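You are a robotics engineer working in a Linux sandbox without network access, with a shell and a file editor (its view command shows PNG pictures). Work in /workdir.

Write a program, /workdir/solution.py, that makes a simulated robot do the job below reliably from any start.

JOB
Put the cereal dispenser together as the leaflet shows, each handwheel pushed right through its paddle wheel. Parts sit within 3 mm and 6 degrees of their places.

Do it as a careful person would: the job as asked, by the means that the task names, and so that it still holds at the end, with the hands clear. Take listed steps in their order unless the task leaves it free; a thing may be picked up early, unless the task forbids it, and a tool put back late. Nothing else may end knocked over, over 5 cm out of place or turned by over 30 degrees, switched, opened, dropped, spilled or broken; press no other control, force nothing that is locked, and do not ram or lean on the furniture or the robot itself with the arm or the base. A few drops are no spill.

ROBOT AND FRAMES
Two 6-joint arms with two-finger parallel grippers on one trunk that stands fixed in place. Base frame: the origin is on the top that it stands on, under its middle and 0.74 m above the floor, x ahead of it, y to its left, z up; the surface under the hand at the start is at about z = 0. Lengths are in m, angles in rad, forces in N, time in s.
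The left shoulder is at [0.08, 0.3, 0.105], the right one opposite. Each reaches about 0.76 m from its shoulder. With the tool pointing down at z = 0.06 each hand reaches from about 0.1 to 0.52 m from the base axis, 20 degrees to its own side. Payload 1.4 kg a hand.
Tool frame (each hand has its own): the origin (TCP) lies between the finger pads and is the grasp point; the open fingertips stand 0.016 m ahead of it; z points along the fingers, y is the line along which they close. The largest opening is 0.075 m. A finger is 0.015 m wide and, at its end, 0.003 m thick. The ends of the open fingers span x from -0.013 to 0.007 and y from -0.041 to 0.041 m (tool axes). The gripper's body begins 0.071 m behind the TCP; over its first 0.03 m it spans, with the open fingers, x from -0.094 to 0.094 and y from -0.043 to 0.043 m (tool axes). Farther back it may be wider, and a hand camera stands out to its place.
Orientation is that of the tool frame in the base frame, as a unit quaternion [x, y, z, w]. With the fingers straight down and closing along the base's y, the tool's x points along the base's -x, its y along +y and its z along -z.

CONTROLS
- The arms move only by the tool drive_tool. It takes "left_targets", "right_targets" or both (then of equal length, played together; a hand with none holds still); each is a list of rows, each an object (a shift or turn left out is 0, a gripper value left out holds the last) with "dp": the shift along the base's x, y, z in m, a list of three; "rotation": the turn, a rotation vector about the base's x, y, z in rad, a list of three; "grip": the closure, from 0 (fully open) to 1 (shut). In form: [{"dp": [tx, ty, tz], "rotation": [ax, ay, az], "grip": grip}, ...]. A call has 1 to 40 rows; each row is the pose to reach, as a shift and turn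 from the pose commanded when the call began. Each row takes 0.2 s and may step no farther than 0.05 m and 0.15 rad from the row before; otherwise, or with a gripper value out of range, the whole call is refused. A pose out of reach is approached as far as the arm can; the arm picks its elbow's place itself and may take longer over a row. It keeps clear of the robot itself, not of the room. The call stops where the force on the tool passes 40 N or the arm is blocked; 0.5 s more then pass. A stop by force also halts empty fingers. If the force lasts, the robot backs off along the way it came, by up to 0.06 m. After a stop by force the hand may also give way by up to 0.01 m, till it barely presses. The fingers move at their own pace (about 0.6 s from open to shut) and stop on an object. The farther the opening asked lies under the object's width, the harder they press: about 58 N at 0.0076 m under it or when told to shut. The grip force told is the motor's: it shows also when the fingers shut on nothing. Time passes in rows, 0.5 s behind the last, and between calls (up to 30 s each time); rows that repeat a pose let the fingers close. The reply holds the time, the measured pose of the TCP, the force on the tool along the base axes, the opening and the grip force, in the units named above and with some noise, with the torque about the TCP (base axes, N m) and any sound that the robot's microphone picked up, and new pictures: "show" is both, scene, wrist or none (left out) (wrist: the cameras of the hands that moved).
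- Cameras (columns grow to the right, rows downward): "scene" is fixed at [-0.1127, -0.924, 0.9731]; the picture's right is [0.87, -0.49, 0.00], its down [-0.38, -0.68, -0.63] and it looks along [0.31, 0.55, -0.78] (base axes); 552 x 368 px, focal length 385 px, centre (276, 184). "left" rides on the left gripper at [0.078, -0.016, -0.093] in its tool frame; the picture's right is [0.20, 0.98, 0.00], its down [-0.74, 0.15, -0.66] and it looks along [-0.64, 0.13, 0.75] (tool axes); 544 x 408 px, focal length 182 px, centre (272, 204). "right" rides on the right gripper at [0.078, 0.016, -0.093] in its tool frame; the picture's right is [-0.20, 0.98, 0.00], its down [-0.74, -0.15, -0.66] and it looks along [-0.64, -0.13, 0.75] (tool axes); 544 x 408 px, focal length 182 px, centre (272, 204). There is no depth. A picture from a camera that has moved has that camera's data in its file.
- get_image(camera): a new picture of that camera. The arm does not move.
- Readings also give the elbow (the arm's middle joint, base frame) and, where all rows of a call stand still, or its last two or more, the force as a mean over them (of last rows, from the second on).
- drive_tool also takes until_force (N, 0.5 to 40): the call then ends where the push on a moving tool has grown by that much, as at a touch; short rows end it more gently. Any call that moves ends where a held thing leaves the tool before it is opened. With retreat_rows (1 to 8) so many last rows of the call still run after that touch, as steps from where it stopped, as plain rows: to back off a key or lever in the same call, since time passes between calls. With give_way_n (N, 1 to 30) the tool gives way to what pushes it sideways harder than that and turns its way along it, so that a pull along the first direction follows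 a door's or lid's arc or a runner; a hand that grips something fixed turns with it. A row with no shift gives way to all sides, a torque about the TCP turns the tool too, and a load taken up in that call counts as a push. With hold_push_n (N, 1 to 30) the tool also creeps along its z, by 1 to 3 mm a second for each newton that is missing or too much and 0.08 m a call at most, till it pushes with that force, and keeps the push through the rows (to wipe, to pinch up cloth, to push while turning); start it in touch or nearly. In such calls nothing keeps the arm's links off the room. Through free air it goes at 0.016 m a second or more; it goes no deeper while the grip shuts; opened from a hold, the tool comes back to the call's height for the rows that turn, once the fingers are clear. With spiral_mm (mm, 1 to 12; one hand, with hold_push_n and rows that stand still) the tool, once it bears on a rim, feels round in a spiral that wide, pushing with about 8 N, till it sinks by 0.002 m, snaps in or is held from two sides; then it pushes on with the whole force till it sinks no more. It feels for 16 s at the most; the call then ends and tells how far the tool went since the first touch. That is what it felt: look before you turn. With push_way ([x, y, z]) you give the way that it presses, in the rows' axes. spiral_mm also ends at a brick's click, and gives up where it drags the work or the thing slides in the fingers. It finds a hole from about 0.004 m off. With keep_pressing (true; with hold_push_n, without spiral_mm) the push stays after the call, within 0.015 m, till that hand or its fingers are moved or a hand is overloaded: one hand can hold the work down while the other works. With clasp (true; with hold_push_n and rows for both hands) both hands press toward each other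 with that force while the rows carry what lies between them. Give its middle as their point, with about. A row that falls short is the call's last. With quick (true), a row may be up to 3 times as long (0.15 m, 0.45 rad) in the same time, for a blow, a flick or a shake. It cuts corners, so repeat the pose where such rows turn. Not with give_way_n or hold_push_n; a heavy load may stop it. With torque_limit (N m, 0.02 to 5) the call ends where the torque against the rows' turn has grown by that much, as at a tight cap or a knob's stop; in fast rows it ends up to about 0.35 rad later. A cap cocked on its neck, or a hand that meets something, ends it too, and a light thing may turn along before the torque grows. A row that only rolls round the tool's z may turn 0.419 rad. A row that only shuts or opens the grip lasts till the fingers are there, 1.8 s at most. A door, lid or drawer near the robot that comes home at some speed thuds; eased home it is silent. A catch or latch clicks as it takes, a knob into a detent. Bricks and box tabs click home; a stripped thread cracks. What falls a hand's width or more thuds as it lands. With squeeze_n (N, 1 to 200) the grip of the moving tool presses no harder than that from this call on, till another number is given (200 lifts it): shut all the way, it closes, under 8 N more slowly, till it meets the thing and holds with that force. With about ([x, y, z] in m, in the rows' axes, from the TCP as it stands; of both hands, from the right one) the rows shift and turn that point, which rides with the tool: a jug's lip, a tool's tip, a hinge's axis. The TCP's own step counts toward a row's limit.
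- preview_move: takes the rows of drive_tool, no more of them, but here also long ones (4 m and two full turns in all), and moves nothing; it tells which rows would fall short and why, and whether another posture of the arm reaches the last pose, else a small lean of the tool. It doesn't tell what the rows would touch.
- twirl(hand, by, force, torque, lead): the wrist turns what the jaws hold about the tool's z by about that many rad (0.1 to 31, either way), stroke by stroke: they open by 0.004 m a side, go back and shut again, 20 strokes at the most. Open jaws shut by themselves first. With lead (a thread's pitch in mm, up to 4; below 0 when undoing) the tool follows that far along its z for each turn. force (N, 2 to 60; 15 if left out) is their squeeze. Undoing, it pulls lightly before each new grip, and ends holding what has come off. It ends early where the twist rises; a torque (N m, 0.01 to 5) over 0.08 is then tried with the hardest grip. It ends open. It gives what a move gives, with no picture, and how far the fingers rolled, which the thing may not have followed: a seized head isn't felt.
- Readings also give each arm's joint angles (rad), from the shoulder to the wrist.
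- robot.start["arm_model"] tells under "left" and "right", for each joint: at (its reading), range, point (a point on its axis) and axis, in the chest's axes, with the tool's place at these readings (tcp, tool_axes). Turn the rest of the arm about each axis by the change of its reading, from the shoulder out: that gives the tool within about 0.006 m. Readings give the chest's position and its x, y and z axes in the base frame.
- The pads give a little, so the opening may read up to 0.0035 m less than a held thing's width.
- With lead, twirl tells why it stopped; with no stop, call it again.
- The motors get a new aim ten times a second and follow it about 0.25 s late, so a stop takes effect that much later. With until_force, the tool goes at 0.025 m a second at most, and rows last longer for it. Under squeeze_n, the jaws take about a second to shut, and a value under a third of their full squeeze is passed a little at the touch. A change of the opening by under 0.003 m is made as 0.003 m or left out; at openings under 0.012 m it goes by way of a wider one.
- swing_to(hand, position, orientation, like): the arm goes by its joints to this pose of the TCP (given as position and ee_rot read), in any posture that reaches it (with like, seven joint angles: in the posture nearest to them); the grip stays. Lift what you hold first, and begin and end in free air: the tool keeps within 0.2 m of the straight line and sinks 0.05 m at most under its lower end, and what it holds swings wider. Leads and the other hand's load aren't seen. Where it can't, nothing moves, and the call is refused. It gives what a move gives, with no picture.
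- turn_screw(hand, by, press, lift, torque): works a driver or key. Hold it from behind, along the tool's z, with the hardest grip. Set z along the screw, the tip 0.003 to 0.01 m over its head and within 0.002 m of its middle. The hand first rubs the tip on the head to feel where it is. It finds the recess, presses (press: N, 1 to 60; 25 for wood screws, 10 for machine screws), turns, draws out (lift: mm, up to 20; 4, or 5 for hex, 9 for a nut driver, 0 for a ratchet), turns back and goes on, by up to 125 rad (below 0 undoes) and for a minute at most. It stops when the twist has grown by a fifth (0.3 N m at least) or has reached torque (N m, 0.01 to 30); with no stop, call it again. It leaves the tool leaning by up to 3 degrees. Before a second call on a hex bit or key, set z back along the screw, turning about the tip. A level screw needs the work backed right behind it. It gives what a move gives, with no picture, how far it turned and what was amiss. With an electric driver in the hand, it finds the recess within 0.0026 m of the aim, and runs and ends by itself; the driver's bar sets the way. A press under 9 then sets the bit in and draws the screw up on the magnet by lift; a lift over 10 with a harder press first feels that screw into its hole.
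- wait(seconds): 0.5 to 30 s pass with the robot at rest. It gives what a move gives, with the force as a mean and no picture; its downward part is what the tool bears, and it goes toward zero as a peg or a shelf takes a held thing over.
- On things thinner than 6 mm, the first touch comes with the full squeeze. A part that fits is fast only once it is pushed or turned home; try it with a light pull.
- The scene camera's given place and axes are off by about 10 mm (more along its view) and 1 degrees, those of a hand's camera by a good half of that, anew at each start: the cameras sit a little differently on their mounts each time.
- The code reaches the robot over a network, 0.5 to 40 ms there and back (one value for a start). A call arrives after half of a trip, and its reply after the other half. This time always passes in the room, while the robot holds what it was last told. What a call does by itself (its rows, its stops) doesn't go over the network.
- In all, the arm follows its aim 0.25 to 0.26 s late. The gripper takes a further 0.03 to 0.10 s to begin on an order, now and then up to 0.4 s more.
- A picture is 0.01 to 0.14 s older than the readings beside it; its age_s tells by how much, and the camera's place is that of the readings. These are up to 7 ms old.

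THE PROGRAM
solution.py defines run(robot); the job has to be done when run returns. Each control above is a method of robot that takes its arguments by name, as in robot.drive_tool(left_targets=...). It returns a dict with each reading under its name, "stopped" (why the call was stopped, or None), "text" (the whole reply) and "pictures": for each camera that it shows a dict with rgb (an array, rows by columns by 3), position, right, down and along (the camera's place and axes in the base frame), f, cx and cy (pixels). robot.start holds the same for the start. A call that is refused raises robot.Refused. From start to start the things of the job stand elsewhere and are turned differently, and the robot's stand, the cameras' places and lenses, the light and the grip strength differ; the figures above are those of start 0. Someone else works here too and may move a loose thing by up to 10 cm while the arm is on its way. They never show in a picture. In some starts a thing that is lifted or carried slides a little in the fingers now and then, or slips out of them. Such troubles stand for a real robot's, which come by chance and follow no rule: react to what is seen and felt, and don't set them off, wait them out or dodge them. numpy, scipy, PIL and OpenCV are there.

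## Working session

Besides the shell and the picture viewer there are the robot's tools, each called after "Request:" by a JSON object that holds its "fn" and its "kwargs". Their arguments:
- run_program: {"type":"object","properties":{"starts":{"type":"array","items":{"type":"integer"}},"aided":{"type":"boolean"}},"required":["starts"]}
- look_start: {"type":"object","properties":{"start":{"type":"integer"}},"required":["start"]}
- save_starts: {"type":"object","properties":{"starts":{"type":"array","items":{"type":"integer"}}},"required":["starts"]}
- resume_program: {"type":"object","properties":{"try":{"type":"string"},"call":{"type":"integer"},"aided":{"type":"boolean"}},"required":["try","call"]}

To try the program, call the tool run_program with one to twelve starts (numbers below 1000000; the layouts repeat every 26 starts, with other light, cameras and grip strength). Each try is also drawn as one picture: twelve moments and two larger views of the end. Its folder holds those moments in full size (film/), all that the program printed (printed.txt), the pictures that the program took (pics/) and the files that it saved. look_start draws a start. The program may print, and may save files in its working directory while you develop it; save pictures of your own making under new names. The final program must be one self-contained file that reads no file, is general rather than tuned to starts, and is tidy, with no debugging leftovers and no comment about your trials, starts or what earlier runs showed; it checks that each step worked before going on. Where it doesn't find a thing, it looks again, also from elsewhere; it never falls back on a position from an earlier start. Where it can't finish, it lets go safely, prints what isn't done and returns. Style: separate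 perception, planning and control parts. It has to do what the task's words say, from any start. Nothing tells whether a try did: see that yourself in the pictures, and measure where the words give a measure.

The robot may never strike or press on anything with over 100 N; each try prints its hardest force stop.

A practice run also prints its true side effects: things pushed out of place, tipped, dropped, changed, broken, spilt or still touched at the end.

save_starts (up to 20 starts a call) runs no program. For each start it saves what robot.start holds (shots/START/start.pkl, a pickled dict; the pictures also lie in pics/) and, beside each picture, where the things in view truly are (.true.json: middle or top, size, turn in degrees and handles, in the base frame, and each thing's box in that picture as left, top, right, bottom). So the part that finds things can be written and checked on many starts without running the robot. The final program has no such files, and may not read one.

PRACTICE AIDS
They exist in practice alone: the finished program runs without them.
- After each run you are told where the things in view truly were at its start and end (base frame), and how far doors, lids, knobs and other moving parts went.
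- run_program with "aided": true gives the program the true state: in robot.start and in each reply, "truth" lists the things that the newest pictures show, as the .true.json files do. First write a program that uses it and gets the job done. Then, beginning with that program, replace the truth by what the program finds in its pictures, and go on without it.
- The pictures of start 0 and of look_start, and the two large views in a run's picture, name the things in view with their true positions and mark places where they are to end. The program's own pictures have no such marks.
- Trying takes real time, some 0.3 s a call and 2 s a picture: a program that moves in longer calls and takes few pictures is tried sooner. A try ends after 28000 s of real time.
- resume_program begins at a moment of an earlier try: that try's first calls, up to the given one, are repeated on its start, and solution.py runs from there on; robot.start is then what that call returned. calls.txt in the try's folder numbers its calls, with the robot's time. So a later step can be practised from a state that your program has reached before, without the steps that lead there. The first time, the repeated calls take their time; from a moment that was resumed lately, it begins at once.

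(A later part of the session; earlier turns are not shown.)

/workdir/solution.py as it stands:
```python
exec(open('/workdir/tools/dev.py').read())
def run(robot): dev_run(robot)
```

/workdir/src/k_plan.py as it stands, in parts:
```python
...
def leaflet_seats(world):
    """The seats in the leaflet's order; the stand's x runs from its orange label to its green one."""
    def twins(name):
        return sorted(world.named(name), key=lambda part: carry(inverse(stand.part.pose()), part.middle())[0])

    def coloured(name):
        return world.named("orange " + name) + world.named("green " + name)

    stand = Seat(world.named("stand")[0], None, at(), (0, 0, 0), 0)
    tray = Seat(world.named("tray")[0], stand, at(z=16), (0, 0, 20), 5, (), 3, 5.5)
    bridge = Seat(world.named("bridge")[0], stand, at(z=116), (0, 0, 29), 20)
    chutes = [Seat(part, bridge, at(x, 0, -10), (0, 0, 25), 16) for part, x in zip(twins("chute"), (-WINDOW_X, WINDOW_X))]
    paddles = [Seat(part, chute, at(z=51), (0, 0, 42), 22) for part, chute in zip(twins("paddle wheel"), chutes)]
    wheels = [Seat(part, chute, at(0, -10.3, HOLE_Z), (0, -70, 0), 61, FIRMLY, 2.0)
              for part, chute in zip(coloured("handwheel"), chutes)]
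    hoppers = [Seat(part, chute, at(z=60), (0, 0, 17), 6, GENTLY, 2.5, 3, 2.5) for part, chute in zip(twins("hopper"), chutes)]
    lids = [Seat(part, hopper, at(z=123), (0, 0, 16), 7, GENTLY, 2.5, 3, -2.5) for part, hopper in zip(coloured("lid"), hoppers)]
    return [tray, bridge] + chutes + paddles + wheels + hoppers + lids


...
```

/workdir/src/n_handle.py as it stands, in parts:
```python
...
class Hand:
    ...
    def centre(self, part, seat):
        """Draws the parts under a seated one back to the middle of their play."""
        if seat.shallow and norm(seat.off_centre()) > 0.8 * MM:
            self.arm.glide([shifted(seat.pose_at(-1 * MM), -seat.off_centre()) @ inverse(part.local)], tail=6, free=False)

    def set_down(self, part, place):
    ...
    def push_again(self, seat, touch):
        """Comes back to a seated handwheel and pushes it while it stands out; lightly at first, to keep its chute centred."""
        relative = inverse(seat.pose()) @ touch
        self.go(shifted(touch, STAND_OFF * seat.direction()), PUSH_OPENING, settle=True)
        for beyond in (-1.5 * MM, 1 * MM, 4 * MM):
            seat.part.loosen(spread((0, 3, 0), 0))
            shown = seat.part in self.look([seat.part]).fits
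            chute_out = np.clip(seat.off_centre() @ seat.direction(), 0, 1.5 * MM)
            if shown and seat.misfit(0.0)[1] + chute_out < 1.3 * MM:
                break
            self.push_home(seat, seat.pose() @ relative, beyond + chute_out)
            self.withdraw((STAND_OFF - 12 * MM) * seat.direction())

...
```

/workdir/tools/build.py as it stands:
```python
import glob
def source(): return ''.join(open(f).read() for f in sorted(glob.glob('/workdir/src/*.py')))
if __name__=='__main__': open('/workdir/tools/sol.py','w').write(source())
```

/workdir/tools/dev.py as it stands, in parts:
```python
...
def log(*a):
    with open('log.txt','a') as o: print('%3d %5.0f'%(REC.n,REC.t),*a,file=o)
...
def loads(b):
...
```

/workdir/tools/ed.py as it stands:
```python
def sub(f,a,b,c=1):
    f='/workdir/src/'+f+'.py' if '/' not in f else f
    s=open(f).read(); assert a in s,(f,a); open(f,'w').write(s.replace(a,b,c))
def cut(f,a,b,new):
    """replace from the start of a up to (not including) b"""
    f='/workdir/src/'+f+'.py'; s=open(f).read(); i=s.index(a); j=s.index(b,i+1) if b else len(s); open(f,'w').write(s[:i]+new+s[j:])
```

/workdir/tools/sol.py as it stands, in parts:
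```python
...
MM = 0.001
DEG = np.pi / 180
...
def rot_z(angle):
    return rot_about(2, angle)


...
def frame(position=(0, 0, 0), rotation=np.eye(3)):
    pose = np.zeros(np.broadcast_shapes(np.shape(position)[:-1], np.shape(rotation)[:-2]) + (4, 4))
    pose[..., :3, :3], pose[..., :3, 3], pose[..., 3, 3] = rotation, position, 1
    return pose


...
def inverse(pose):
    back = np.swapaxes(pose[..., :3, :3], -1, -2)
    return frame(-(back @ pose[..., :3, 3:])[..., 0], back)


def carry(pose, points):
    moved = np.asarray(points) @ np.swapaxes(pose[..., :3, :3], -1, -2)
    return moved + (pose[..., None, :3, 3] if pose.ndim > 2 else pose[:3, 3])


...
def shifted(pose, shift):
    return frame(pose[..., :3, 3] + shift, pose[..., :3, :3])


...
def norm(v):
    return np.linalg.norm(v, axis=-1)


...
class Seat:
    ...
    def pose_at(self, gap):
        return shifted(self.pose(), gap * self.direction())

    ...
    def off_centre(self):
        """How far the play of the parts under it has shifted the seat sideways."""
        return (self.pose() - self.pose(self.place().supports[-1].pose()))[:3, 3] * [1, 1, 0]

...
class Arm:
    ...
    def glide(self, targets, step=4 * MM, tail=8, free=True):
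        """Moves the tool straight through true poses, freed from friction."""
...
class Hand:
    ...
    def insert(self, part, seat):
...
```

```bash
cd /workdir; cat > tools/stg.py <<'EOF'
import sys,glob,pickle,collections
sys.path.insert(0,'/workdir/tools')
exec(open('/workdir/tools/dev.py').read())
np.set_printoptions(precision=2,suppress=True)
R=collections.defaultdict(list); NP=collections.Counter()
NOM={'dispenser bridge':(0,116),'dispenser chute':(0,139),'cereal hopper':(0,231),'orange hopper lid':(0,305),'green hopper lid':(0,305),'orange handwheel':(-10.3,157),'green handwheel':(-10.3,157)}
for d in sum([sorted(glob.glob('/workdir/runs/%s_start*'%a)) for a in sys.argv[1:]],[]):
    L=[l.split() for l in open(d+'/log.txt')]; marks={}
    for w in L:
        if len(w)>3 and w[2]=='DONE':
            n=' '.join(w[3:5]); k='1bridge' if w[3]=='bridge' else '2paddle' if w[3]=='paddle' else '3hw' if 'handwheel' in n else '4hopper' if w[3]=='hopper' else '5lid' if 'lid' in n else None
            if k: marks[k]=int(w[0])
        if len(w)>3 and w[2]=='END': marks['6end']=int(w[0])
    if '6end' not in marks: continue
    inp=False;n=0
    for w in L:
        if len(w)>2 and w[2]=='PUSH': inp=True;n=0
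        if len(w)>2 and inp and w[2]=='grip': n+=1
        if len(w)>2 and w[2]=='PUSHED': inp=False; NP[n]+=1
    looks=sorted((int(f.split('look_')[1].split('_')[0]),f) for f in glob.glob(d+'/look_*.pkl'))
    for k,c in marks.items():
        seen={}
        for n,f in [x for x in looks if c<=x[0]][:3]:
            T=loads(open(f,'rb').read())[4] or []
            st=[t for t in T if t['name']=='dispenser stand']
            if not st: continue
            S=inverse(frame((*st[0]['centre'][:2],0),rot_z(st[0]['yaw']*DEG)))
            for t in T:
                if t['name'] in NOM:
                    x=carry(S,np.array(t['centre']))/MM; y0,z0=NOM[t['name']]
                    if abs(x[2]-z0)<2 and abs(x[1]-y0)<6: seen.setdefault((t['name'].split()[-1],round(x[0]/60)),(x[0]-60*round(x[0]/60),x[1]-y0))
        for (n,s),v in seen.items(): R[k,n].append(v)
for k in sorted(R):
    v=np.array(R[k]); print(k,len(v),'mean',v.mean(0),'sd',v.std(0))
print('pushes',NP)
EOF
OMP_NUM_THREADS=1 python3 tools/stg.py 060 069 070
```

```text
('1bridge', 'bridge') 35 mean [ 0.07 -0.19] sd [0.64 0.42]
('2paddle', 'bridge') 35 mean [ 0.08 -0.26] sd [0.58 0.56]
('2paddle', 'chute') 70 mean [ 0.11 -0.36] sd [0.8  0.87]
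('3hw', 'bridge') 35 mean [0.21 0.76] sd [0.7  0.41]
('3hw', 'chute') 70 mean [0.08 1.33] sd [0.99 0.46]
('3hw', 'handwheel') 69 mean [0.19 0.99] sd [1.14 0.6 ]
('4hopper', 'bridge') 34 mean [0.14 0.59] sd [0.71 0.5 ]
('4hopper', 'chute') 68 mean [0.17 0.48] sd [0.71 0.64]
('4hopper', 'handwheel') 68 mean [ 0.21 -0.06] sd [0.88 0.79]
('4hopper', 'hopper') 68 mean [0.13 0.32] sd [0.8  0.78]
('5lid', 'bridge') 34 mean [0.14 0.59] sd [0.71 0.5 ]
('5lid', 'chute') 68 mean [0.18 0.45] sd [0.73 0.65]
('5lid', 'handwheel') 68 mean [ 0.19 -0.07] sd [0.84 0.75]
('5lid', 'hopper') 68 mean [0.15 0.55] sd [0.82 1.  ]
('5lid', 'lid') 68 mean [0.07 0.81] sd [0.88 1.14]
('6end', 'bridge') 35 mean [0.15 0.71] sd [0.7  0.45]
('6end', 'chute') 70 mean [0.11 0.74] sd [0.79 0.65]
('6end', 'handwheel') 69 mean [0.12 0.23] sd [0.86 0.71]
('6end', 'hopper') 68 mean [0.12 0.82] sd [0.83 0.93]
('6end', 'lid') 68 mean [0.04 1.  ] sd [0.94 1.03]
pushes Counter({0: 53, 3: 14, 2: 1})
```

```bash
cd /workdir; python3 - <<'EOF'
import glob
for f in sorted(glob.glob('runs/069_start*/log.txt')+glob.glob('runs/070_start*/log.txt')):
    L=open(f).read().split('\n'); inp=False
    ends={l.split()[3]:l.split('[')[1].split(']')[0] for l in L if ' END ' in l}
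    for l in L:
        w=l.split()
        if len(w)<3: continue
        if w[2]=='PUSH': inp=True; s='%s %s %s:'%(f[14:17],w[3][:2],w[5][0]); n=0; nm=w[3][:2]
        elif inp and w[2]=='look': s+=' L'+('!' if ('!'+nm+'ha' in l or nm+'ha' not in l) else '')
        elif inp and w[2].startswith('misfit'): s+=' '+w[4]
        elif inp and w[2]=='grip': s+=' P'; n+=1
        elif w[2]=='PUSHED':
            inp=False
            if n: print(s,'| end',ends.get(nm+'ha'))
EOF
```

```text
321 or r: L 1.5 1.5 P L 1.9 1.9 P L 1.8 1.8 P | end  0.9  1.3 -0. 
323 gr r: L 1.1 1.1 P L 1.9 1.9 P L 1.4 1.4 P | end  0.4  0.3 -0. 
327 gr r: L 1.6 1.6 P L 1.6 1.6 P L 1.4 1.4 P | end  1.6  1.9 -0. 
329 gr r: L 1.6 1.6 P L 1.6 1.6 P L 1.4 1.4 P | end  0.3  0.5 -0. 
331 gr r: L 1.3 1.3 P L 1.5 1.5 P L 1.6 1.6 P | end -0.7 -0.  -0. 
335 gr r: L 2.1 2.1 P L 3.0 3.0 P L 2.2 2.2 P | end -1.7  1.  -0. 
340 gr r: L 1.0 1.0 P L 1.5 1.5 P L 1.4 1.4 P | end  0.2  0.6 -0. 
341 gr r: L 1.2 1.2 P L 1.9 1.9 P L 1.7 1.7 P | end -0.7  0.8 -0. 
343 or r: L 1.0 1.0 P L 2.0 2.0 P L 2.1 2.1 P | end -0.8  0.4 -0. 
345 gr r: L 1.6 1.6 P L 2.2 2.2 P L 2.1 2.1 P | end -0.6  0.3 -0. 
346 gr r: L 1.4 1.4 P L 1.8 1.8 P L 1.8 1.8 P | end -0.6  0.6 -0. 
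```

```bash
cd /workdir; cat > tools/hwp.py <<'EOF'
import sys,glob,pickle,collections
sys.path.insert(0,'/workdir/tools')
exec(open('/workdir/tools/dev.py').read())
np.set_printoptions(precision=2,suppress=True)
rows=[]
for d in sum([sorted(glob.glob('/workdir/runs/%s_start*'%a)) for a in sys.argv[1:]],[]):
    inp=False
    for l in open(d+'/log.txt'):
        w=l.split()
        if len(w)<3: continue
        if w[2]=='PUSH': inp=True; col=w[3]; k=0; last=None
        elif w[2]=='PUSHED': inp=False
        elif inp and w[2]=='look':
            T=loads(open(d+'/look_%s_%s.pkl'%(w[0],w[3]),'rb').read())[4]
            h=[t for t in T if t['name']==col+' handwheel']; st=[t for t in T if 'stand' in t['name']]; ch=[t for t in T if 'chute' in t['name']]
            last=None
            if h and st and ch:
                c=min(ch,key=lambda t:norm(np.array(t['centre'])-h[0]['centre'])); R=rot_z(st[0]['yaw']*DEG).T
                last=(-(R@(np.array(h[0]['centre'])-c['centre']))[1]/MM-10.3,(R@(np.array(c['centre'])-st[0]['centre']))[1]/MM)
        elif inp and w[2].startswith('misfit') and last:
            rows.append((k,float(w[4]),*last)); k+=1; last=None
r=np.array(rows)
for k in range(3):
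    a=r[r[:,0]==k]; print(k,len(a),'bel,true out,chute y: mean',a[:,1:].mean(0),'sd',a[:,1:].std(0),'corr',np.corrcoef(a[:,1],a[:,2])[0,1].round(2))
a=r[r[:,0]==0]; print(a[np.argsort(-a[:,2])][:10,1:].T); print(a[np.argsort(-a[:,1])][:14,1:].T)
EOF
OMP_NUM_THREADS=1 python3 tools/hwp.py 060 069 070
```

```text
0 68 bel,true out,chute y: mean [0.88 0.52 0.46] sd [0.54 0.49 0.64] corr -0.04
1 15 bel,true out,chute y: mean [1.87 0.5  0.42] sd [0.5 0.4 0.4] corr 0.19
2 15 bel,true out,chute y: mean [1.7  0.51 1.03] sd [0.43 0.42 0.47] corr 0.1
[[ 0.4   1.2   0.8  -0.4   1.    1.2   1.2   2.1   1.2   1.2 ]
 [ 1.74  1.73  1.09  0.88  0.88  0.88  0.88  0.88  0.88  0.87]
 [ 0.79 -0.36  0.37  0.57  0.41  0.5   1.63  0.8   0.65  0.43]]
[[ 2.7   2.1   1.6   1.6   1.6   1.6   1.5   1.5   1.4   1.3   1.3   1.3   1.2   1.2 ]
 [-0.25  0.88  0.74  0.71  0.74  0.73 -0.11 -0.31 -0.11 -0.3   0.75  0.7   0.75  1.73]
 [-0.16  0.8   0.73  0.59 -0.69  0.1   0.34  0.13  0.59 -0.   -0.25  0.95 -0.25 -0.36]]
```

```bash
cd /workdir; cat > /tmp/e3.py <<'EOF'
exec(open('/workdir/tools/ed.py').read())
N='src/n_handle.py'
sub(N,'''        """Draws the parts under a seated one back to the middle of their play."""
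        if seat.shallow and norm(seat.off_centre()) > 0.8 * MM:
            self.arm.glide([shifted(seat.pose_at(-1 * MM), -seat.off_centre()) @ inverse(part.local)], tail=6, free=False)
''','''        """Draws the parts under a seated one back to the middle of their play, from where the handwheels pushed them."""
        if seat.shallow and not seat.railed:
            middle = shifted(seat.pose_at(-1 * MM), -seat.off_centre())
            self.arm.glide([middle @ at(y=-1.0) @ inverse(part.local)], tail=6, free=False)
''')
sub(N,"for beyond in (-1.5 * MM, 1 * MM, 4 * MM):","for beyond, enough in np.array([(-1.5, 2.3), (1, 2.8), (4, 3.2)]) * MM:")
sub(N,"+ chute_out < 1.3 * MM:","+ chute_out < enough:")
EOF
python3 /tmp/e3.py; sed -n '/^ 17 /,/^ 30 /p' runs/070_start338/log.txt | cut -c1-170 | grep -v CHECK; sed -n '/^ 9[0-9] /,/^2[3-9][0-9] /p' runs/070_start338/log.txt | grep -E "MOVE|TROUBLE|DONE|misfit@0" | cut -c1-170 | head -40
```

```text
 17    33  look scene 
 17    33 MOVE hopper right 4.4 [ 0.1  -0.74] [ 37.   9.  93.  60.  77. -38.] [-80.  25.  72.  61.  85. -12.] plan 10s
 19    49  look right  ho 0.54/290
 19    49 TROUBLE the hopper has moved T [-216.   52.   65.] yaw -12 tilt 0 z [0.0, 0.13] bel [-3. 31.  0.] st [0.274, -0.309]
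 20    49  look scene 
 20    49 MOVE hopper right 4.4 [ 0.1  -0.74] [ 41.  23.  76.  68. 106.  52.] [-80.  25.  72.  61.  85. -12.] plan 1s
 22    53  look right  ho 0.36/446
 22    53 TROUBLE the hopper has moved T [-214.   32.   65.] yaw -11 tilt 0 z [0.0, 0.13] bel [ 4. 25.  1.] st [0.274, -0.309]
 23    53  look scene 
 23    53 MOVE hopper right 4.4 [ 0.1  -0.74] [ 40.   0. 103.  59.  77. -38.] [-80.  25.  72.  61.  85. -12.] plan 1s
 25    55  look right  +ho 0.66/370
 25    55 TROUBLE the hopper has moved T [-214.   32.   65.] yaw -11 tilt 0 z [0.0, 0.13] bel [-0.  0.  0.] st [0.274, -0.309]
 26    55  look scene 
 28    58  look right 
 28    58 MOVE hopper right 4.4 [ 0.1  -0.74] [ 46.  13.  88.  66. 106.  55.] [-80.  25.  72.  61.  85. -12.] plan 1s
 30    60  look right  ho 0.50/318
103   207    misfit@0 1.0 5.8 [ 0.4  0.6  4.8  2.2 -0.3 -0.2]
103   207    misfit@0 1.0 5.8 [ 0.4  0.6  4.8  2.2 -0.3 -0.2]
114   230    misfit@0 1.8 5.8 [-1.3  0.9  4.9  2.  -0.2 -0.1]
114   230    misfit@0 1.8 5.8 [-1.3  0.9  4.9  2.  -0.2 -0.1]
123   248    misfit@0 2.3 6.6 [-1.3  1.5  5.5  2.1 -0.4 -0.2]
123   248    misfit@0 2.3 6.6 [-1.3  1.5  5.5  2.1 -0.4 -0.2]
132   266    misfit@0 3.0 6.8 [-1.2  2.1  5.7  2.2 -0.4 -0.3]
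132   266    misfit@0 3.0 6.8 [-1.2  2.1  5.7  2.2 -0.4 -0.3]
134   270 TROUBLE the tray does not go in T [-1.  2. 30.] yaw 180 tilt 6 z [0.016, 0.044] bel [ 0. -1. 17.] st [0.3, -0.222]
137   270 MOVE tray right 3.3 seat [ 17. -16. 132.  54.  76. -73.] [ 18.  13. 108.  65. 102. 108.] plan 1s
155   315    misfit@0 2.7 6.0 [-0.6  1.9  5.4 -0.8 -0.4  0.3]
155   315    misfit@0 2.7 6.0 [-0.6  1.9  5.4 -0.8 -0.4  0.3]
166   338    misfit@0 2.4 6.3 [ 0.5  1.8  5.6 -1.3 -0.3  0.2]
166   338    misfit@0 2.4 6.3 [ 0.5  1.8  5.6 -1.3 -0.3  0.2]
175   355    misfit@0 2.0 6.2 [ 0.5  1.7  5.6 -0.9 -0.4  0.1]
175   355    misfit@0 2.0 6.2 [ 0.5  1.7  5.6 -0.9 -0.4  0.1]
184   373    misfit@0 2.0 6.5 [ 0.5  1.7  5.8 -1.  -0.4  0.1]
184   373    misfit@0 2.0 6.5 [ 0.5  1.7  5.8 -1.  -0.4  0.1]
186   377 TROUBLE the tray does not go in T [ 1.  1. 30.] yaw -1 tilt 5 z [0.016, 0.043] bel [-0. -1. 14.] st [0.3, -0.222]
189   377 MOVE tray right 4.7 seat [ 17.  13. 105.  70. 102. 108.] [ 17. -15. 137.  49.  77. -72.] plan 1s
207   418    misfit@0 2.4 7.2 [-1.3  1.3  6.   2.4 -0.3 -0.3]
207   418    misfit@0 2.4 7.2 [-1.3  1.3  6.   2.4 -0.3 -0.3]
216   436    misfit@0 2.1 7.2 [-1.2  1.   6.1  2.8 -0.3 -0.3]
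216   436    misfit@0 2.1 7.2 [-1.2  1.   6.1  2.8 -0.3 -0.3]
226   457    misfit@0 2.1 7.0 [-1.2  1.   5.9  2.6 -0.3 -0.3]
226   457    misfit@0 2.1 7.0 [-1.2  1.   5.9  2.6 -0.3 -0.3]
```

```bash
cd /workdir; sed -n '/^ 89 /,/^105 /p' runs/070_start338/log.txt | cut -c1-170 | grep -v CHECK; python3 tools/relook.py 070_start338 95,103 1.3 fit >/dev/null 2>&1; cat tools/relook.py | head -30
```

```text
"""relook.py run n[,n..] [scale] [box] : redo looks offline and draw them"""
exec(open('/workdir/tools/dev.py').read())
def load(run,n):
    f=glob.glob(f'/workdir/runs/{run}/look_{n}_*.pkl')[-1] if str(n).isdigit() else f'/workdir/runs/{run}/look_{n}.pkl'
    r=loads(open(f,'rb').read())
    if r[2]['rgb'].ndim<3: r[2]['rgb']=cv2.imdecode(r[2]['rgb'],1)
    return r
def redo(run,n):
    W,cam,pic,watched,T=load(run,n); tried={}; fol=Sight.follow
    def fol2(s,part,w):
        f=fol(s,part,w); tried[part]=f; return f
    Sight.follow=fol2; s=Eyes(None,W).study(cam,pic,watched); Sight.follow=fol
    tried.update(s.fits); return W,s,tried,watched,T
if __name__=='__main__':
    run=min(glob.glob('/workdir/runs/%s*'%sys.argv[1]),key=len).split('/')[-1]; ims=[]
    sc=float(sys.argv[3]) if len(sys.argv)>3 else 1
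    box=None if len(sys.argv)<5 else 'fit' if sys.argv[4]=='fit' else [int(v) for v in sys.argv[4].split(',')]
    for n in sys.argv[2].split(','):
        W,s,tried,watched,T=redo(run,n)
        print(n,' '.join('%s%s %.2f/%d'%('' if p in s.fits else '!',short(p),f.support,f.size) for p,f in tried.items() if f.size))
        fs=[f for p,f in tried.items() if box!='fit' or p is watched[0]]
        ims.append(draw(s.view,fs if not os.environ.get('RAW') or box=='fit' else [],sc,box,text=n))
    sheet(ims,int(os.environ.get('COLS',min(len(ims),3 if sc!=1 else 2))))
```

View /workdir/view/a.png

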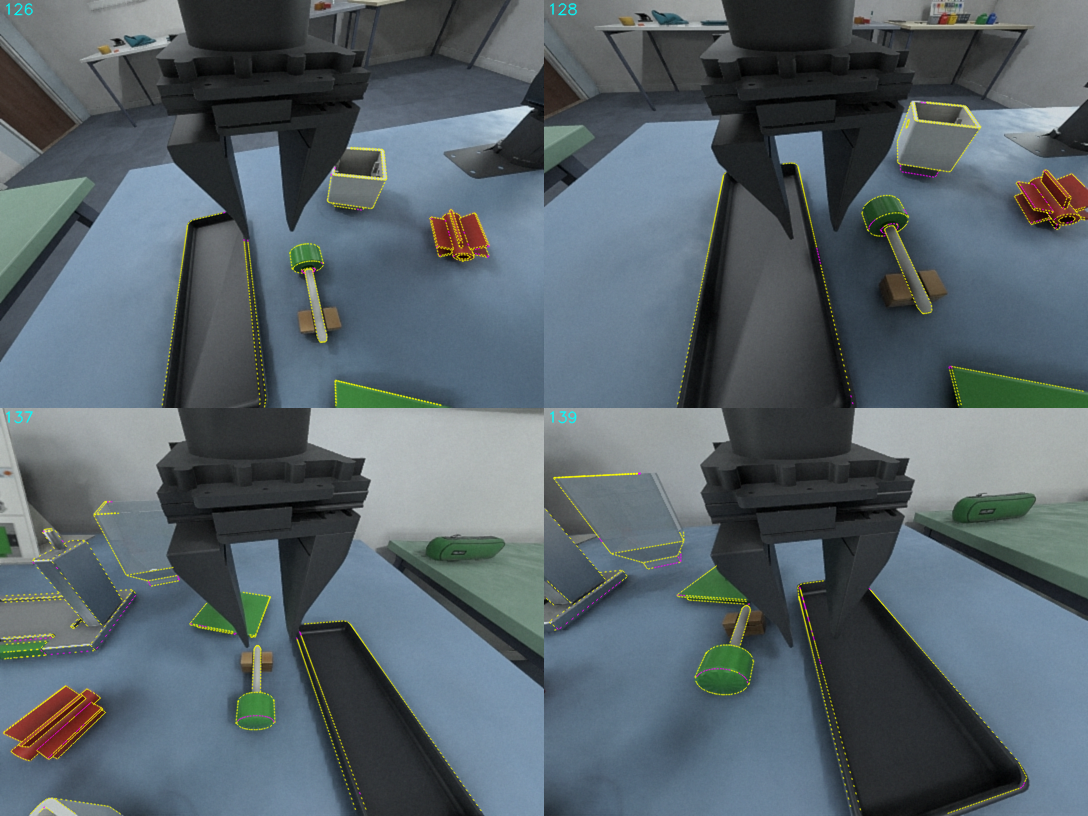

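```bash
cd /workdir; awk '$1>=72 && $1<=115' runs/070_start338/log.txt | cut -c1-170 | grep -v CHECK
```

```text
 72   135   glide err [-4.7  1.4  0.5] [ 0.2  0.6 -0.2] F [-8.0, -11.3, -4.6]
 73   135  look right  st 0.51/378
 75   138   grip 30 -> 29.9
 76   142   glide err [ 2.6 -0.5 -0. ] [-0.2 -0.4 -0.1] F [1.3, -0.4, 0.6]
 77   142  look right  st 0.56/377
 77   142   DONE stand  T [ 0.  0. 65.] yaw 0 tilt 0 z [0.0, 0.13] bel [-0. -0.  2.] st [0.3, -0.222]
 77   142 MOVE tray right 2.4 seat [-55.  45.  62.  58.  86. -57.] [ 19. -10. 131.  55.  80. -71.] plan 9s
 79   154  look right  tr 0.60/212
 81   159  look right  tr 0.65/274
 82   165   glide err [-0.6 -0.9 -0.4] [ 0.1 -0.  -0.1] F [-0.9, 1.0, -1.1]
 83   166   grip 0 -> 2.2
 84   170   glide err [-0.9  3.6 -9.8] [ 1.3  1.  -0.1] F [-0.5, -0.7, -2.5]
 85   170  look right  tr 0.59/277
 87   176  look scene 
 88   176  look right  st 0.56/412 tr 0.77/212
 90   180  look right  st 0.61/132 tr 0.82/212
 92   186   glide err [-1.6 -0.3  0.7] [0.2 0.3 0.1] F [-1.1, -0.6, -2.1]
 92   186    misfit@9 1.9 0.8 [ 0.2 -1.7  0.6 -0.3  0.2  0.1]
 93   188   glide err [-0.5  0.  -0.4] [0.  0.3 0.1] F [1.6, 0.4, -0.9]
 93   188    misfit@9 0.8 -0.4 [-0.1 -0.7 -0.6 -0.3  0.   0.1]
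 94   188  look right  tr 0.70/211 !pawh 0.32/159
 94   188    misfit@9 1.4 0.2 [-0.5 -0.5 -0.2 -0.6  0.1  0.4]
 95   191   glide err [ 0.9  0.5 -0.9] [0.  0.2 0.2] F [0.3, -0.1, -2.4]
 95   191    misfit@10 1.3 -0.9 [-0.6  0.8 -1.  -0.2  0.   0.2]
 96   194   glide err [0.5 0.5 0.2] [0. 0. 0.] F [-1.4, -0.6, -1.7]
 96   194    misfit@10 0.8 0.2 [-0.6  0.5  0.2 -0.   0.   0. ]
 97   194 LOST paddle wheel right [125. -36.  19.] T [-185. -179.   19.] yaw -9 tilt 90 z [0.0, 0.038] bel [-1.  1. -2.] st [0.3, -0.222]
 97   194  look right  tr 0.72/211 !pawh 0.32/162
 97   194    misfit@10 0.9 0.8 [-0.7  0.2  0.6 -0.5  0.1  0.1]
 98   197   glide err [-1.   1.4  0. ] [ 0.3 -0.5  0.2] F [-2.8, -0.8, -3.1]
 99   200   glide err [ 0.3 -0.2  0.9] [ 0.1 -0.5 -0. ] F [-1.0, -1.5, -1.3]
100   202   glide err [-4.7 -2.7  0.8] [-0.3  0.6 -0. ] F [-0.6, -1.2, -0.3]
101   204   glide err [-3.6 -2.7  1.6] [-0.7  0.4 -0.3] F [-1.7, -0.5, -0.4]
102   207   glide err [-3.  -0.7  7.9] [ 0.5  0.5 -0.2] F [0.2, -1.9, 7.8]
103   207  look right  tr 0.61/266
103   207    misfit@0 1.0 5.8 [ 0.4  0.6  4.8  2.2 -0.3 -0.2]
103   207    misfit@0 1.0 5.8 [ 0.4  0.6  4.8  2.2 -0.3 -0.2]
104   209   glide err [-0.9  0.1 -1. ] [ 0.   0.  -0.1] F [-0.3, 0.2, -1.7]
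105   212   glide err [-0.3 -1.5  0.3] [-0.5 -0.3 -0.3] F [-0.6, 1.3, -1.1]
105   212    misfit@9 2.2 0.9 [ 1.9 -0.1  0.3  0.3 -0.5 -0.3]
106   214   glide err [-0.7 -0.6  0.5] [-0.1  0.1 -0.1] F [1.7, 0.3, -0.6]
106   214    misfit@9 1.2 0.5 [ 0.7 -0.7  0.4 -0.1 -0.1 -0.1]
107   217   glide err [-0.4 -0.1 -0.3] [ 0.  -0.1 -0.1] F [0.2, 0.7, -0.5]
107   217    misfit@10 0.5 -0.2 [ 0.1 -0.3 -0.2  0.1  0.1 -0.1]
108   217  look right  tr 0.62/266
108   217    misfit@10 0.4 0.1 [-0.2 -0.  -0.1  0.1 -0.1  0.1]
109   220   glide err [2.1 1.3 0.2] [ 0.2 -0.2 -0.1] F [0.8, 0.5, -1.0]
110   222   glide err [0.3 1.3 1.4] [ 0.2 -0.1  0.4] F [-0.3, 0.6, -1.5]
111   225   glide err [-4.8 -2.3  1.7] [-0.4  1.3 -0.2] F [0.2, -0.4, 0.0]
112   227   glide err [-3.8 -1.8  1.8] [-0.7  0.9  0. ] F [0.7, 0.4, 1.3]
113   230   glide err [-2.5  1.2  8.2] [0.8 0.8 0.1] F [1.4, -1.7, 8.5]
114   230  look right  tr 0.64/271
114   230    misfit@0 1.8 5.8 [-1.3  0.9  4.9  2.  -0.2 -0.1]
114   230    misfit@0 1.8 5.8 [-1.3  0.9  4.9  2.  -0.2 -0.1]
115   232   glide err [-0.1 -0.2 -1.8] [ 0.1  0.3 -0.1] F [1.2, 0.4, -1.4]
```

```bash
cd /workdir; sed -i 's/(0, 0, 20), 5, (), 3, 5.5)/(0, 0, 20), 5, (), 3, 8)/' src/k_plan.py; grep -n "(0, 0, 20), 5" src/k_plan.py; for r in 070_start344 070_start339 070_start336 069_start332 069_start321; do echo == $r; grep -E "MOVE.*handwheel|TROUBLE.*handwheel|DONE.*handwheel|DONE paddle|DONE chute" runs/$r/log.txt | cut -c1-185; done; cat tools/hw2.py | head -30
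```

```text
181:    tray = Seat(world.named("tray")[0], stand, at(z=16), (0, 0, 20), 5, (), 3, 8)
== 070_start344
202   474   DONE chute [-0.3  0.2  0.2 -0.1  0.  -0. ] T [-60.5  -0.4 139. ] yaw 0 tilt 0 z [0.106, 0.172] bel [1. 0. 1.] st [0.309, -0.242]
228   523   DONE chute [ 0.3 -0.7  0.2 -0.2 -0.  -0.1] T [ 60.7  -0.6 139. ] yaw 0 tilt 0 z [0.106, 0.172] bel [ 0. -0.  0.] st [0.309, -0.242]
243   559   DONE paddle wheel  T [-180.3 -161.7   19. ] yaw 75 tilt 90 z [0.0, 0.038] bel [-1.  0. -0.] st [0.309, -0.242]
267   602   DONE paddle wheel [-0.3  0.6  0.  -0.  -2.5 -0.3] T [-59.7   0.7 157. ] yaw 0 tilt 90 z [0.137, 0.177] bel [1. 0. 0.] st [0.309, -0.242]
294   656   DONE paddle wheel [-0.4  0.6  0.1 -0.1 -4.  -0.1] T [ 59.4   1.3 157. ] yaw 180 tilt 90 z [0.137, 0.178] bel [ 1. -1.  1.] st [0.309, -0.242]
294   656 MOVE orange handwheel left 5.7 seat [ 63.  16. 109.  63. 105.  63.] [57. 35. 54. 60. 79. 55.] plan 0s
404  1052 TROUBLE the orange handwheel does not go in T [-60.4 -66.  162. ] yaw 1 tilt 90 z [0.139, 0.186] bel [  2. -14.  -8.] st [0.31, -0.242]
407  1052 MOVE orange handwheel left 3.4 seat [61. 14. 93. 28. 72. 64.] [ 49.  19. 113. -25.  52.  76.] plan 0s
463  1176 TROUBLE the orange handwheel does not go in T [-57.3 -66.6 166. ] yaw 190 tilt 90 z [0.148, 0.184] bel [ -1. -12.  -9.] st [0.31, -0.242]
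466  1176 MOVE orange handwheel left 3.2 seat [ 56.  10. 126. -30.  58.  79.] [53. 24. 79. 34. 67. 59.] plan 0s
575  1577 TROUBLE the orange handwheel does not go in T [-59.6  -7.4 165. ] yaw 3 tilt 87 z [0.14, 0.191] bel [  0. -72. -11.] st [0.311, -0.242]
578  1577 MOVE orange handwheel left 1.6 [ 0.22 -0.04] [60. 14. 94. 28. 72. 64.] [67. 25. 94. 60. 98. 90.] plan 2s
588  1599   DONE orange handwheel  T [-182.  -120.5   17. ] yaw 30 tilt 90 z [-0.002, 0.037] bel [-0.  0. -0.] st [0.311, -0.242]
591  1612 MOVE orange handwheel left 0.6 seat [ 80.  29.  91.  60.  99. -77.] [  60.   11.  126.  -32.   63. -100.] plan 1s
623  1692   DONE orange handwheel [-0.2  0.1 -0.3  0.2 17.9 -0.5] T [-60.4  -8.5 157. ] yaw -6 tilt 91 z [0.135, 0.179] bel [ 0. -1.  0.] st [0.311, -0.242]
623  1692 MOVE green handwheel right 1.7 seat [-77.  23.  99.  51.  61. -78.] [  4. -32. 119.  64.  96.  11.] plan 0s
656  1770   DONE green handwheel [-0.4 -0.8 -0.2  0.1 -0.9 -0.4] T [ 59.9  -9.8 157. ] yaw -1 tilt 91 z [0.137, 0.177] bel [ 0. -1.  1.] st [0.311, -0.242]
== 070_start339
204   498   DONE chute [-0.1  0.1  0.2 -0.1  0.   0.1] T [-59.5   0.3 139. ] yaw 0 tilt 0 z [0.106, 0.172] bel [1. 0. 0.] st [0.27, -0.132]
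232   552   DONE chute [ 0.3 -0.6  0.2 -0.2  0.1 -0.2] T [ 60.4  -1.4 139. ] yaw 0 tilt 0 z [0.106, 0.172] bel [1. 0. 1.] st [0.27, -0.132]
248   588   DONE paddle wheel  T [-211.9  -27.8   19. ] yaw -6 tilt 90 z [0.0, 0.038] bel [ 0. -1. -0.] st [0.27, -0.132]
276   640   DONE paddle wheel [ 0.4  0.   0.1 -0.1  5.4 -0.2] T [-58.7  -0.8 157. ] yaw 0 tilt 90 z [0.136, 0.178] bel [ 1. -0.  0.] st [0.27, -0.132]
303   693   DONE paddle wheel [ 0.2 -0.2  0.2 -0.1  5.  -0.1] T [ 60.4  -1.4 157. ] yaw 0 tilt 90 z [0.137, 0.178] bel [ 1. -0.  1.] st [0.27, -0.132]
303   693 MOVE orange handwheel left 1.5 seat [ 50. -25. 144.  46. 105.  51.] [ 64.   0. 101.  44. 101.  76.] plan 0s
376   866   DONE orange handwheel [-0.3 -0.7 -0.2  0.1  0.3 -0.7] T [-58.8  -8.9 157. ] yaw -3 tilt 91 z [0.131, 0.182] bel [ 0. -2.  0.] st [0.27, -0.132]
376   866 MOVE green handwheel right 5.8 seat [-52.  -2. 130.  33.  90. -56.] [  6. -14. 111.  73.  59.   1.] plan 0s
461  1113 TROUBLE the green handwheel does not go in T [ 61.1 -17.7 158. ] yaw -2 tilt 89 z [0.134, 0.182] bel [  0. -63.  -0.] st [0.27, -0.131]
464  1113 MOVE green handwheel right 2.2 [ 0.12 -0.02] [ 21. -29. 116.  78.  77.  14.] [ 77.   0. 126.  43.  88. -13.] plan 2s
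474  1134   DONE green handwheel  T [-124.4 -138.    17. ] yaw 81 tilt 90 z [-0.006, 0.041] bel [-1. -1.  0.] st [0.27, -0.131]
476  1141 MOVE green handwheel left 1.2 seat [80. 32. 85. 62. 89. -8.] [ 71.  15.  93.  26.  83. -97.] plan 1s
510  1216   DONE green handwheel [-0.7  0.2 -0.2  0.1  1.8 -1. ] T [ 61.3  -9.6 157. ] yaw -1 tilt 91 z [0.135, 0.179] bel [-1.  1.  1.] st [0.27, -0.131]
== 070_start336
117   259   DONE chute  T [ 333.1 -232.8   33. ] yaw -92 tilt 0 z [0.0, 0.066] bel [ 2.  2. -2.] st [0.319, -0.2]
190   404   DONE chute [-0.2 -0.   0.1 -0.   0.  -0. ] T [-60.    0.1 139. ] yaw 0 tilt 0 z [0.106, 0.172] bel [-1. -1.  0.] st [0.319, -0.2]
217   451   DONE chute [ 0.2 -0.   0.3  0.   0.1  0.3] T [ 60.   -1.1 139. ] yaw 0 tilt 0 z [0.106, 0.172] bel [-0.  1.  1.] st [0.319, -0.2]
247   511   DONE paddle wheel [-0.2  0.1  0.  -0.  -1.9  0.5] T [-61.    0.1 157. ] yaw 0 tilt 90 z [0.138, 0.177] bel [-0. -0.  0.] st [0.319, -0.2]
294   592   DONE paddle wheel [ 0.1  0.4  0.1 -0.1  1.2 -0.1] T [ 61.   -0.1 157. ] yaw 0 tilt 90 z [0.138, 0.176] bel [-1.  1.  0.] st [0.319, -0.2]
294   592 MOVE orange handwheel left 1.5 seat [ 51. -24. 144.  46. 105.  50.] [60. 18. 80. 45. 94. 66.] plan 0s
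374   768 TROUBLE the orange handwheel does not go in T [-60.2 -68.  159. ] yaw 0 tilt 90 z [0.135, 0.183] bel [  1. -13.  -4.] st [0.319, -0.2]
377   768 MOVE orange handwheel left 3.1 seat [ 70.  13.  88.  44. 100.  74.] [ 53.   6. 132. -36.  76.  81.] plan 0s
453   947   DONE orange handwheel [ 0.2 -0.6 -0.4  0.2  3.2 -0.1] T [-58.2  -9.  157. ] yaw -5 tilt 91 z [0.135, 0.179] bel [-1. -2.  0.] st [0.319, -0.201]
453   947 MOVE green handwheel right 1.4 seat [-74.   1. 125.  43.  61. -72.] [ 12. -29. 117.  61.  95.   9.] plan 0s
484  1013   DONE green handwheel [-0.1 -0.5 -0.1  0.1  4.6 -0.3] T [ 60.9  -8.1 157. ] yaw 0 tilt 91 z [0.138, 0.175] bel [-0. -2.  1.] st [0.319, -0.201]
== 069_start332
183   412   DONE chute [-0.2 -0.2  0.4 -0.1  0.1 -0.2] T [-60.  -1. 139.] yaw 0 tilt 0 z [0.106, 0.172] bel [-0.  1.  1.] st [0.31, -0.244]
207   454   DONE chute [-0.5 -0.3  0.4 -0.1  0.   0.1] T [ 60.  -0. 139.] yaw 1 tilt 0 z [0.106, 0.172] bel [-0. -0.  1.] st [0.31, -0.244]
222   490   DONE paddle wheel  T [-202.  -167.5   19. ] yaw 88 tilt 90 z [0.0, 0.038] bel [-2.  1. -1.] st [0.31, -0.244]
244   528   DONE paddle wheel [ 0.3  0.1  0.1 -0.1  4.3  0.1] T [-60.   0. 157.] yaw 0 tilt 90 z [0.137, 0.178] bel [0. 0. 1.] st [0.31, -0.244]
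270   576   DONE paddle wheel [-0.3  0.4  0.2 -0.1 -0.6  0.3] T [ 60.  -0. 157.] yaw 1 tilt 90 z [0.138, 0.176] bel [-1. -0.  1.] st [0.31, -0.244]
270   576 MOVE orange handwheel left 0.5 seat [  77.   -3.  132.   48.   99. -102.] [ 68.  10. 128. -34.  80. -95.] plan 0s
339   714 TROUBLE the orange handwheel does not go in T [-62.2 -67.9 157. ] yaw 2 tilt 89 z [0.135, 0.179] bel [  3. -13.   0.] st [0.31, -0.244]
342   714 MOVE orange handwheel left 1.2 seat [ 79.   7. 130. -32.  92. -92.] [  71.   25.   72.   50.   91. -104.] plan 0s
364   761   DONE orange handwheel [-0.1 -0.1 -0.1  0.1  8.6  0. ] T [-61.2  -9.9 157. ] yaw 0 tilt 91 z [0.135, 0.179] bel [0. 1. 0.] st [0.31, -0.244]
364   761 MOVE green handwheel right 2.0 seat [-70.  11. 115.  31.  75. -71.] [  0. -22. 111.  70.  89.  -3.] plan 0s
395   830   DONE green handwheel [ 0.2 -0.6 -0.1  0.1  2.5  0.1] T [ 58.9  -9.  157. ] yaw 1 tilt 91 z [0.135, 0.179] bel [ 0. -2.  1.] st [0.31, -0.244]
== 069_start321
183   425   DONE chute [-0.1 -0.9  0.4 -0.1  0.1 -0.1] T [-59.   -1.8 139. ] yaw 180 tilt 0 z [0.106, 0.172] bel [-1.  1.  0.] st [0.329, -0.343]
213   487   DONE chute [-0.4 -1.   0.4  0.  -0.  -0.1] T [ 60.5  -1.5 139. ] yaw 180 tilt 0 z [0.106, 0.172] bel [-1.  0.  1.] st [0.329, -0.343]
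239   534   DONE paddle wheel [-0.4  0.5  0.1 -0.1 -5.6 -0.3] T [-59.8  -0.6 157. ] yaw 0 tilt 90 z [0.137, 0.178] bel [-0. -0.  0.] st [0.329, -0.343]
266   589   DONE paddle wheel [ 0.1 -0.2  0.   0.   2.4  0.1] T [ 59.4  -2.3 157. ] yaw 0 tilt 90 z [0.138, 0.177] bel [0. 1. 0.] st [0.329, -0.343]
266   589 MOVE orange handwheel right 1.7 seat [ 74.  24.  96.  53. 109.  71.] [  2. -20. 110.  69.  87.  -7.] plan 0s
298   661   DONE orange handwheel [ 0.3 -0.4 -0.1  0.1 -1.8  0.5] T [-58.1  -9.  157. ] yaw 0 tilt 91 z [0.138, 0.175] bel [-1. -2.  0.] st [0.329, -0.343]
298   661 MOVE green handwheel right 3.3 seat [-65.  15. 110.  36.  86. -67.] [ -4. -12. 110.  63. 115. -21.] plan 0s
399   964 TROUBLE the green handwheel does not go in T [ 60.3 -15.6 160. ] yaw 1 tilt 87 z [0.136, 0.183] bel [ -0. -65.  -1.] st [0.329, -0.343]
402   964 MOVE green handwheel right 3.6 seat [-10. -27. 119.  66. 113. -27.] [-14.  -7. 101.  70.  99. -26.] plan 0s
429  1031   DONE green handwheel [ 0.4 -0.7 -0.1  0.1 -0.2  0.5] T [ 61.1 -10.7 157. ] yaw 1 tilt 91 z [0.135, 0.179] bel [ 0. -0.  1.] st [0.329, -0.343]
"""hw2.py prefix.. : each first push of a handwheel's tip, with the chute's true tilt after it"""
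exec(open('/workdir/tools/dev.py').read())
import re
for pre in sys.argv[1:]:
  for d in sorted(glob.glob('/workdir/runs/%s*'%pre)):
    if not os.path.exists(d+'/log.txt'): continue
    L=open(d+'/log.txt').read().split('\n'); cur=None; first=None; circ=0
    for i,l in enumerate(L):
        if 'MOVE' in l: cur=l.split()[3:6] if 'handwheel' in l and 'seat' in l else None; post=re.findall(r'\[[^\]]*\]',l)[-1]; first=None
        if not cur: continue
        if 'misfit@6' in l: pre_=l; first=None; circ=0
        if 'misfit@54' in l and first is None: first=l
        if 'circle' in l: circ+=1
        if ' look ' in l and first and 'misfit@54' in L[i+1]:
            n=int(l.split()[0]); f=glob.glob(d+'/look_%d_*'%n)[0]
            W,cam,pic,watched,T=loads(open(f,'rb').read())
            hw=watched[0]; st=W.named('stand')[0]
            ch=[p for p in W.named('chute') if (carry(inverse(st.pose()),p.middle())[0]<0)==('orange' in hw.name)][0]
            c=[t for t in T if 'chute' in t['name'] and norm(np.array(t['centre'])-ch.middle())<0.04]
            v=lambda s:re.sub(r'\s+',' ',s[s.index('['):]).replace('[ ','[').split(' ')[:3]
            print(d[-12:],n,cur[0][:2],cur[2][0],re.sub(r'[\s.]+',' ',post),'pre',*v(pre_),'first',*v(first),'circ',circ,'after',*v(L[i+1]),'TILT',c[0]['tilt'] if c else '?','!ch' in l)
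```

```bash
cd /workdir; python3 tools/build.py; cp tools/devsol.py solution.py; cat solution.py; wc tools/sol.py; ls src old | head -50
```

```text
exec(open('/workdir/tools/dev.py').read())
def run(robot): dev_run(robot)
  2764  17116 145656 tools/sol.py
old:
fallback046.py
p_job_v1.py
src0
src027
src030
src031
src042
src045
src052
src053
src058
src060
src068

src:
a_math.py
b_shape.py
c_arm.py
d_parts.py
e_fit.py
f_world.py
g_sight.py
j_room.py
k_plan.py
m_control.py
n_handle.py
p_job.py
```

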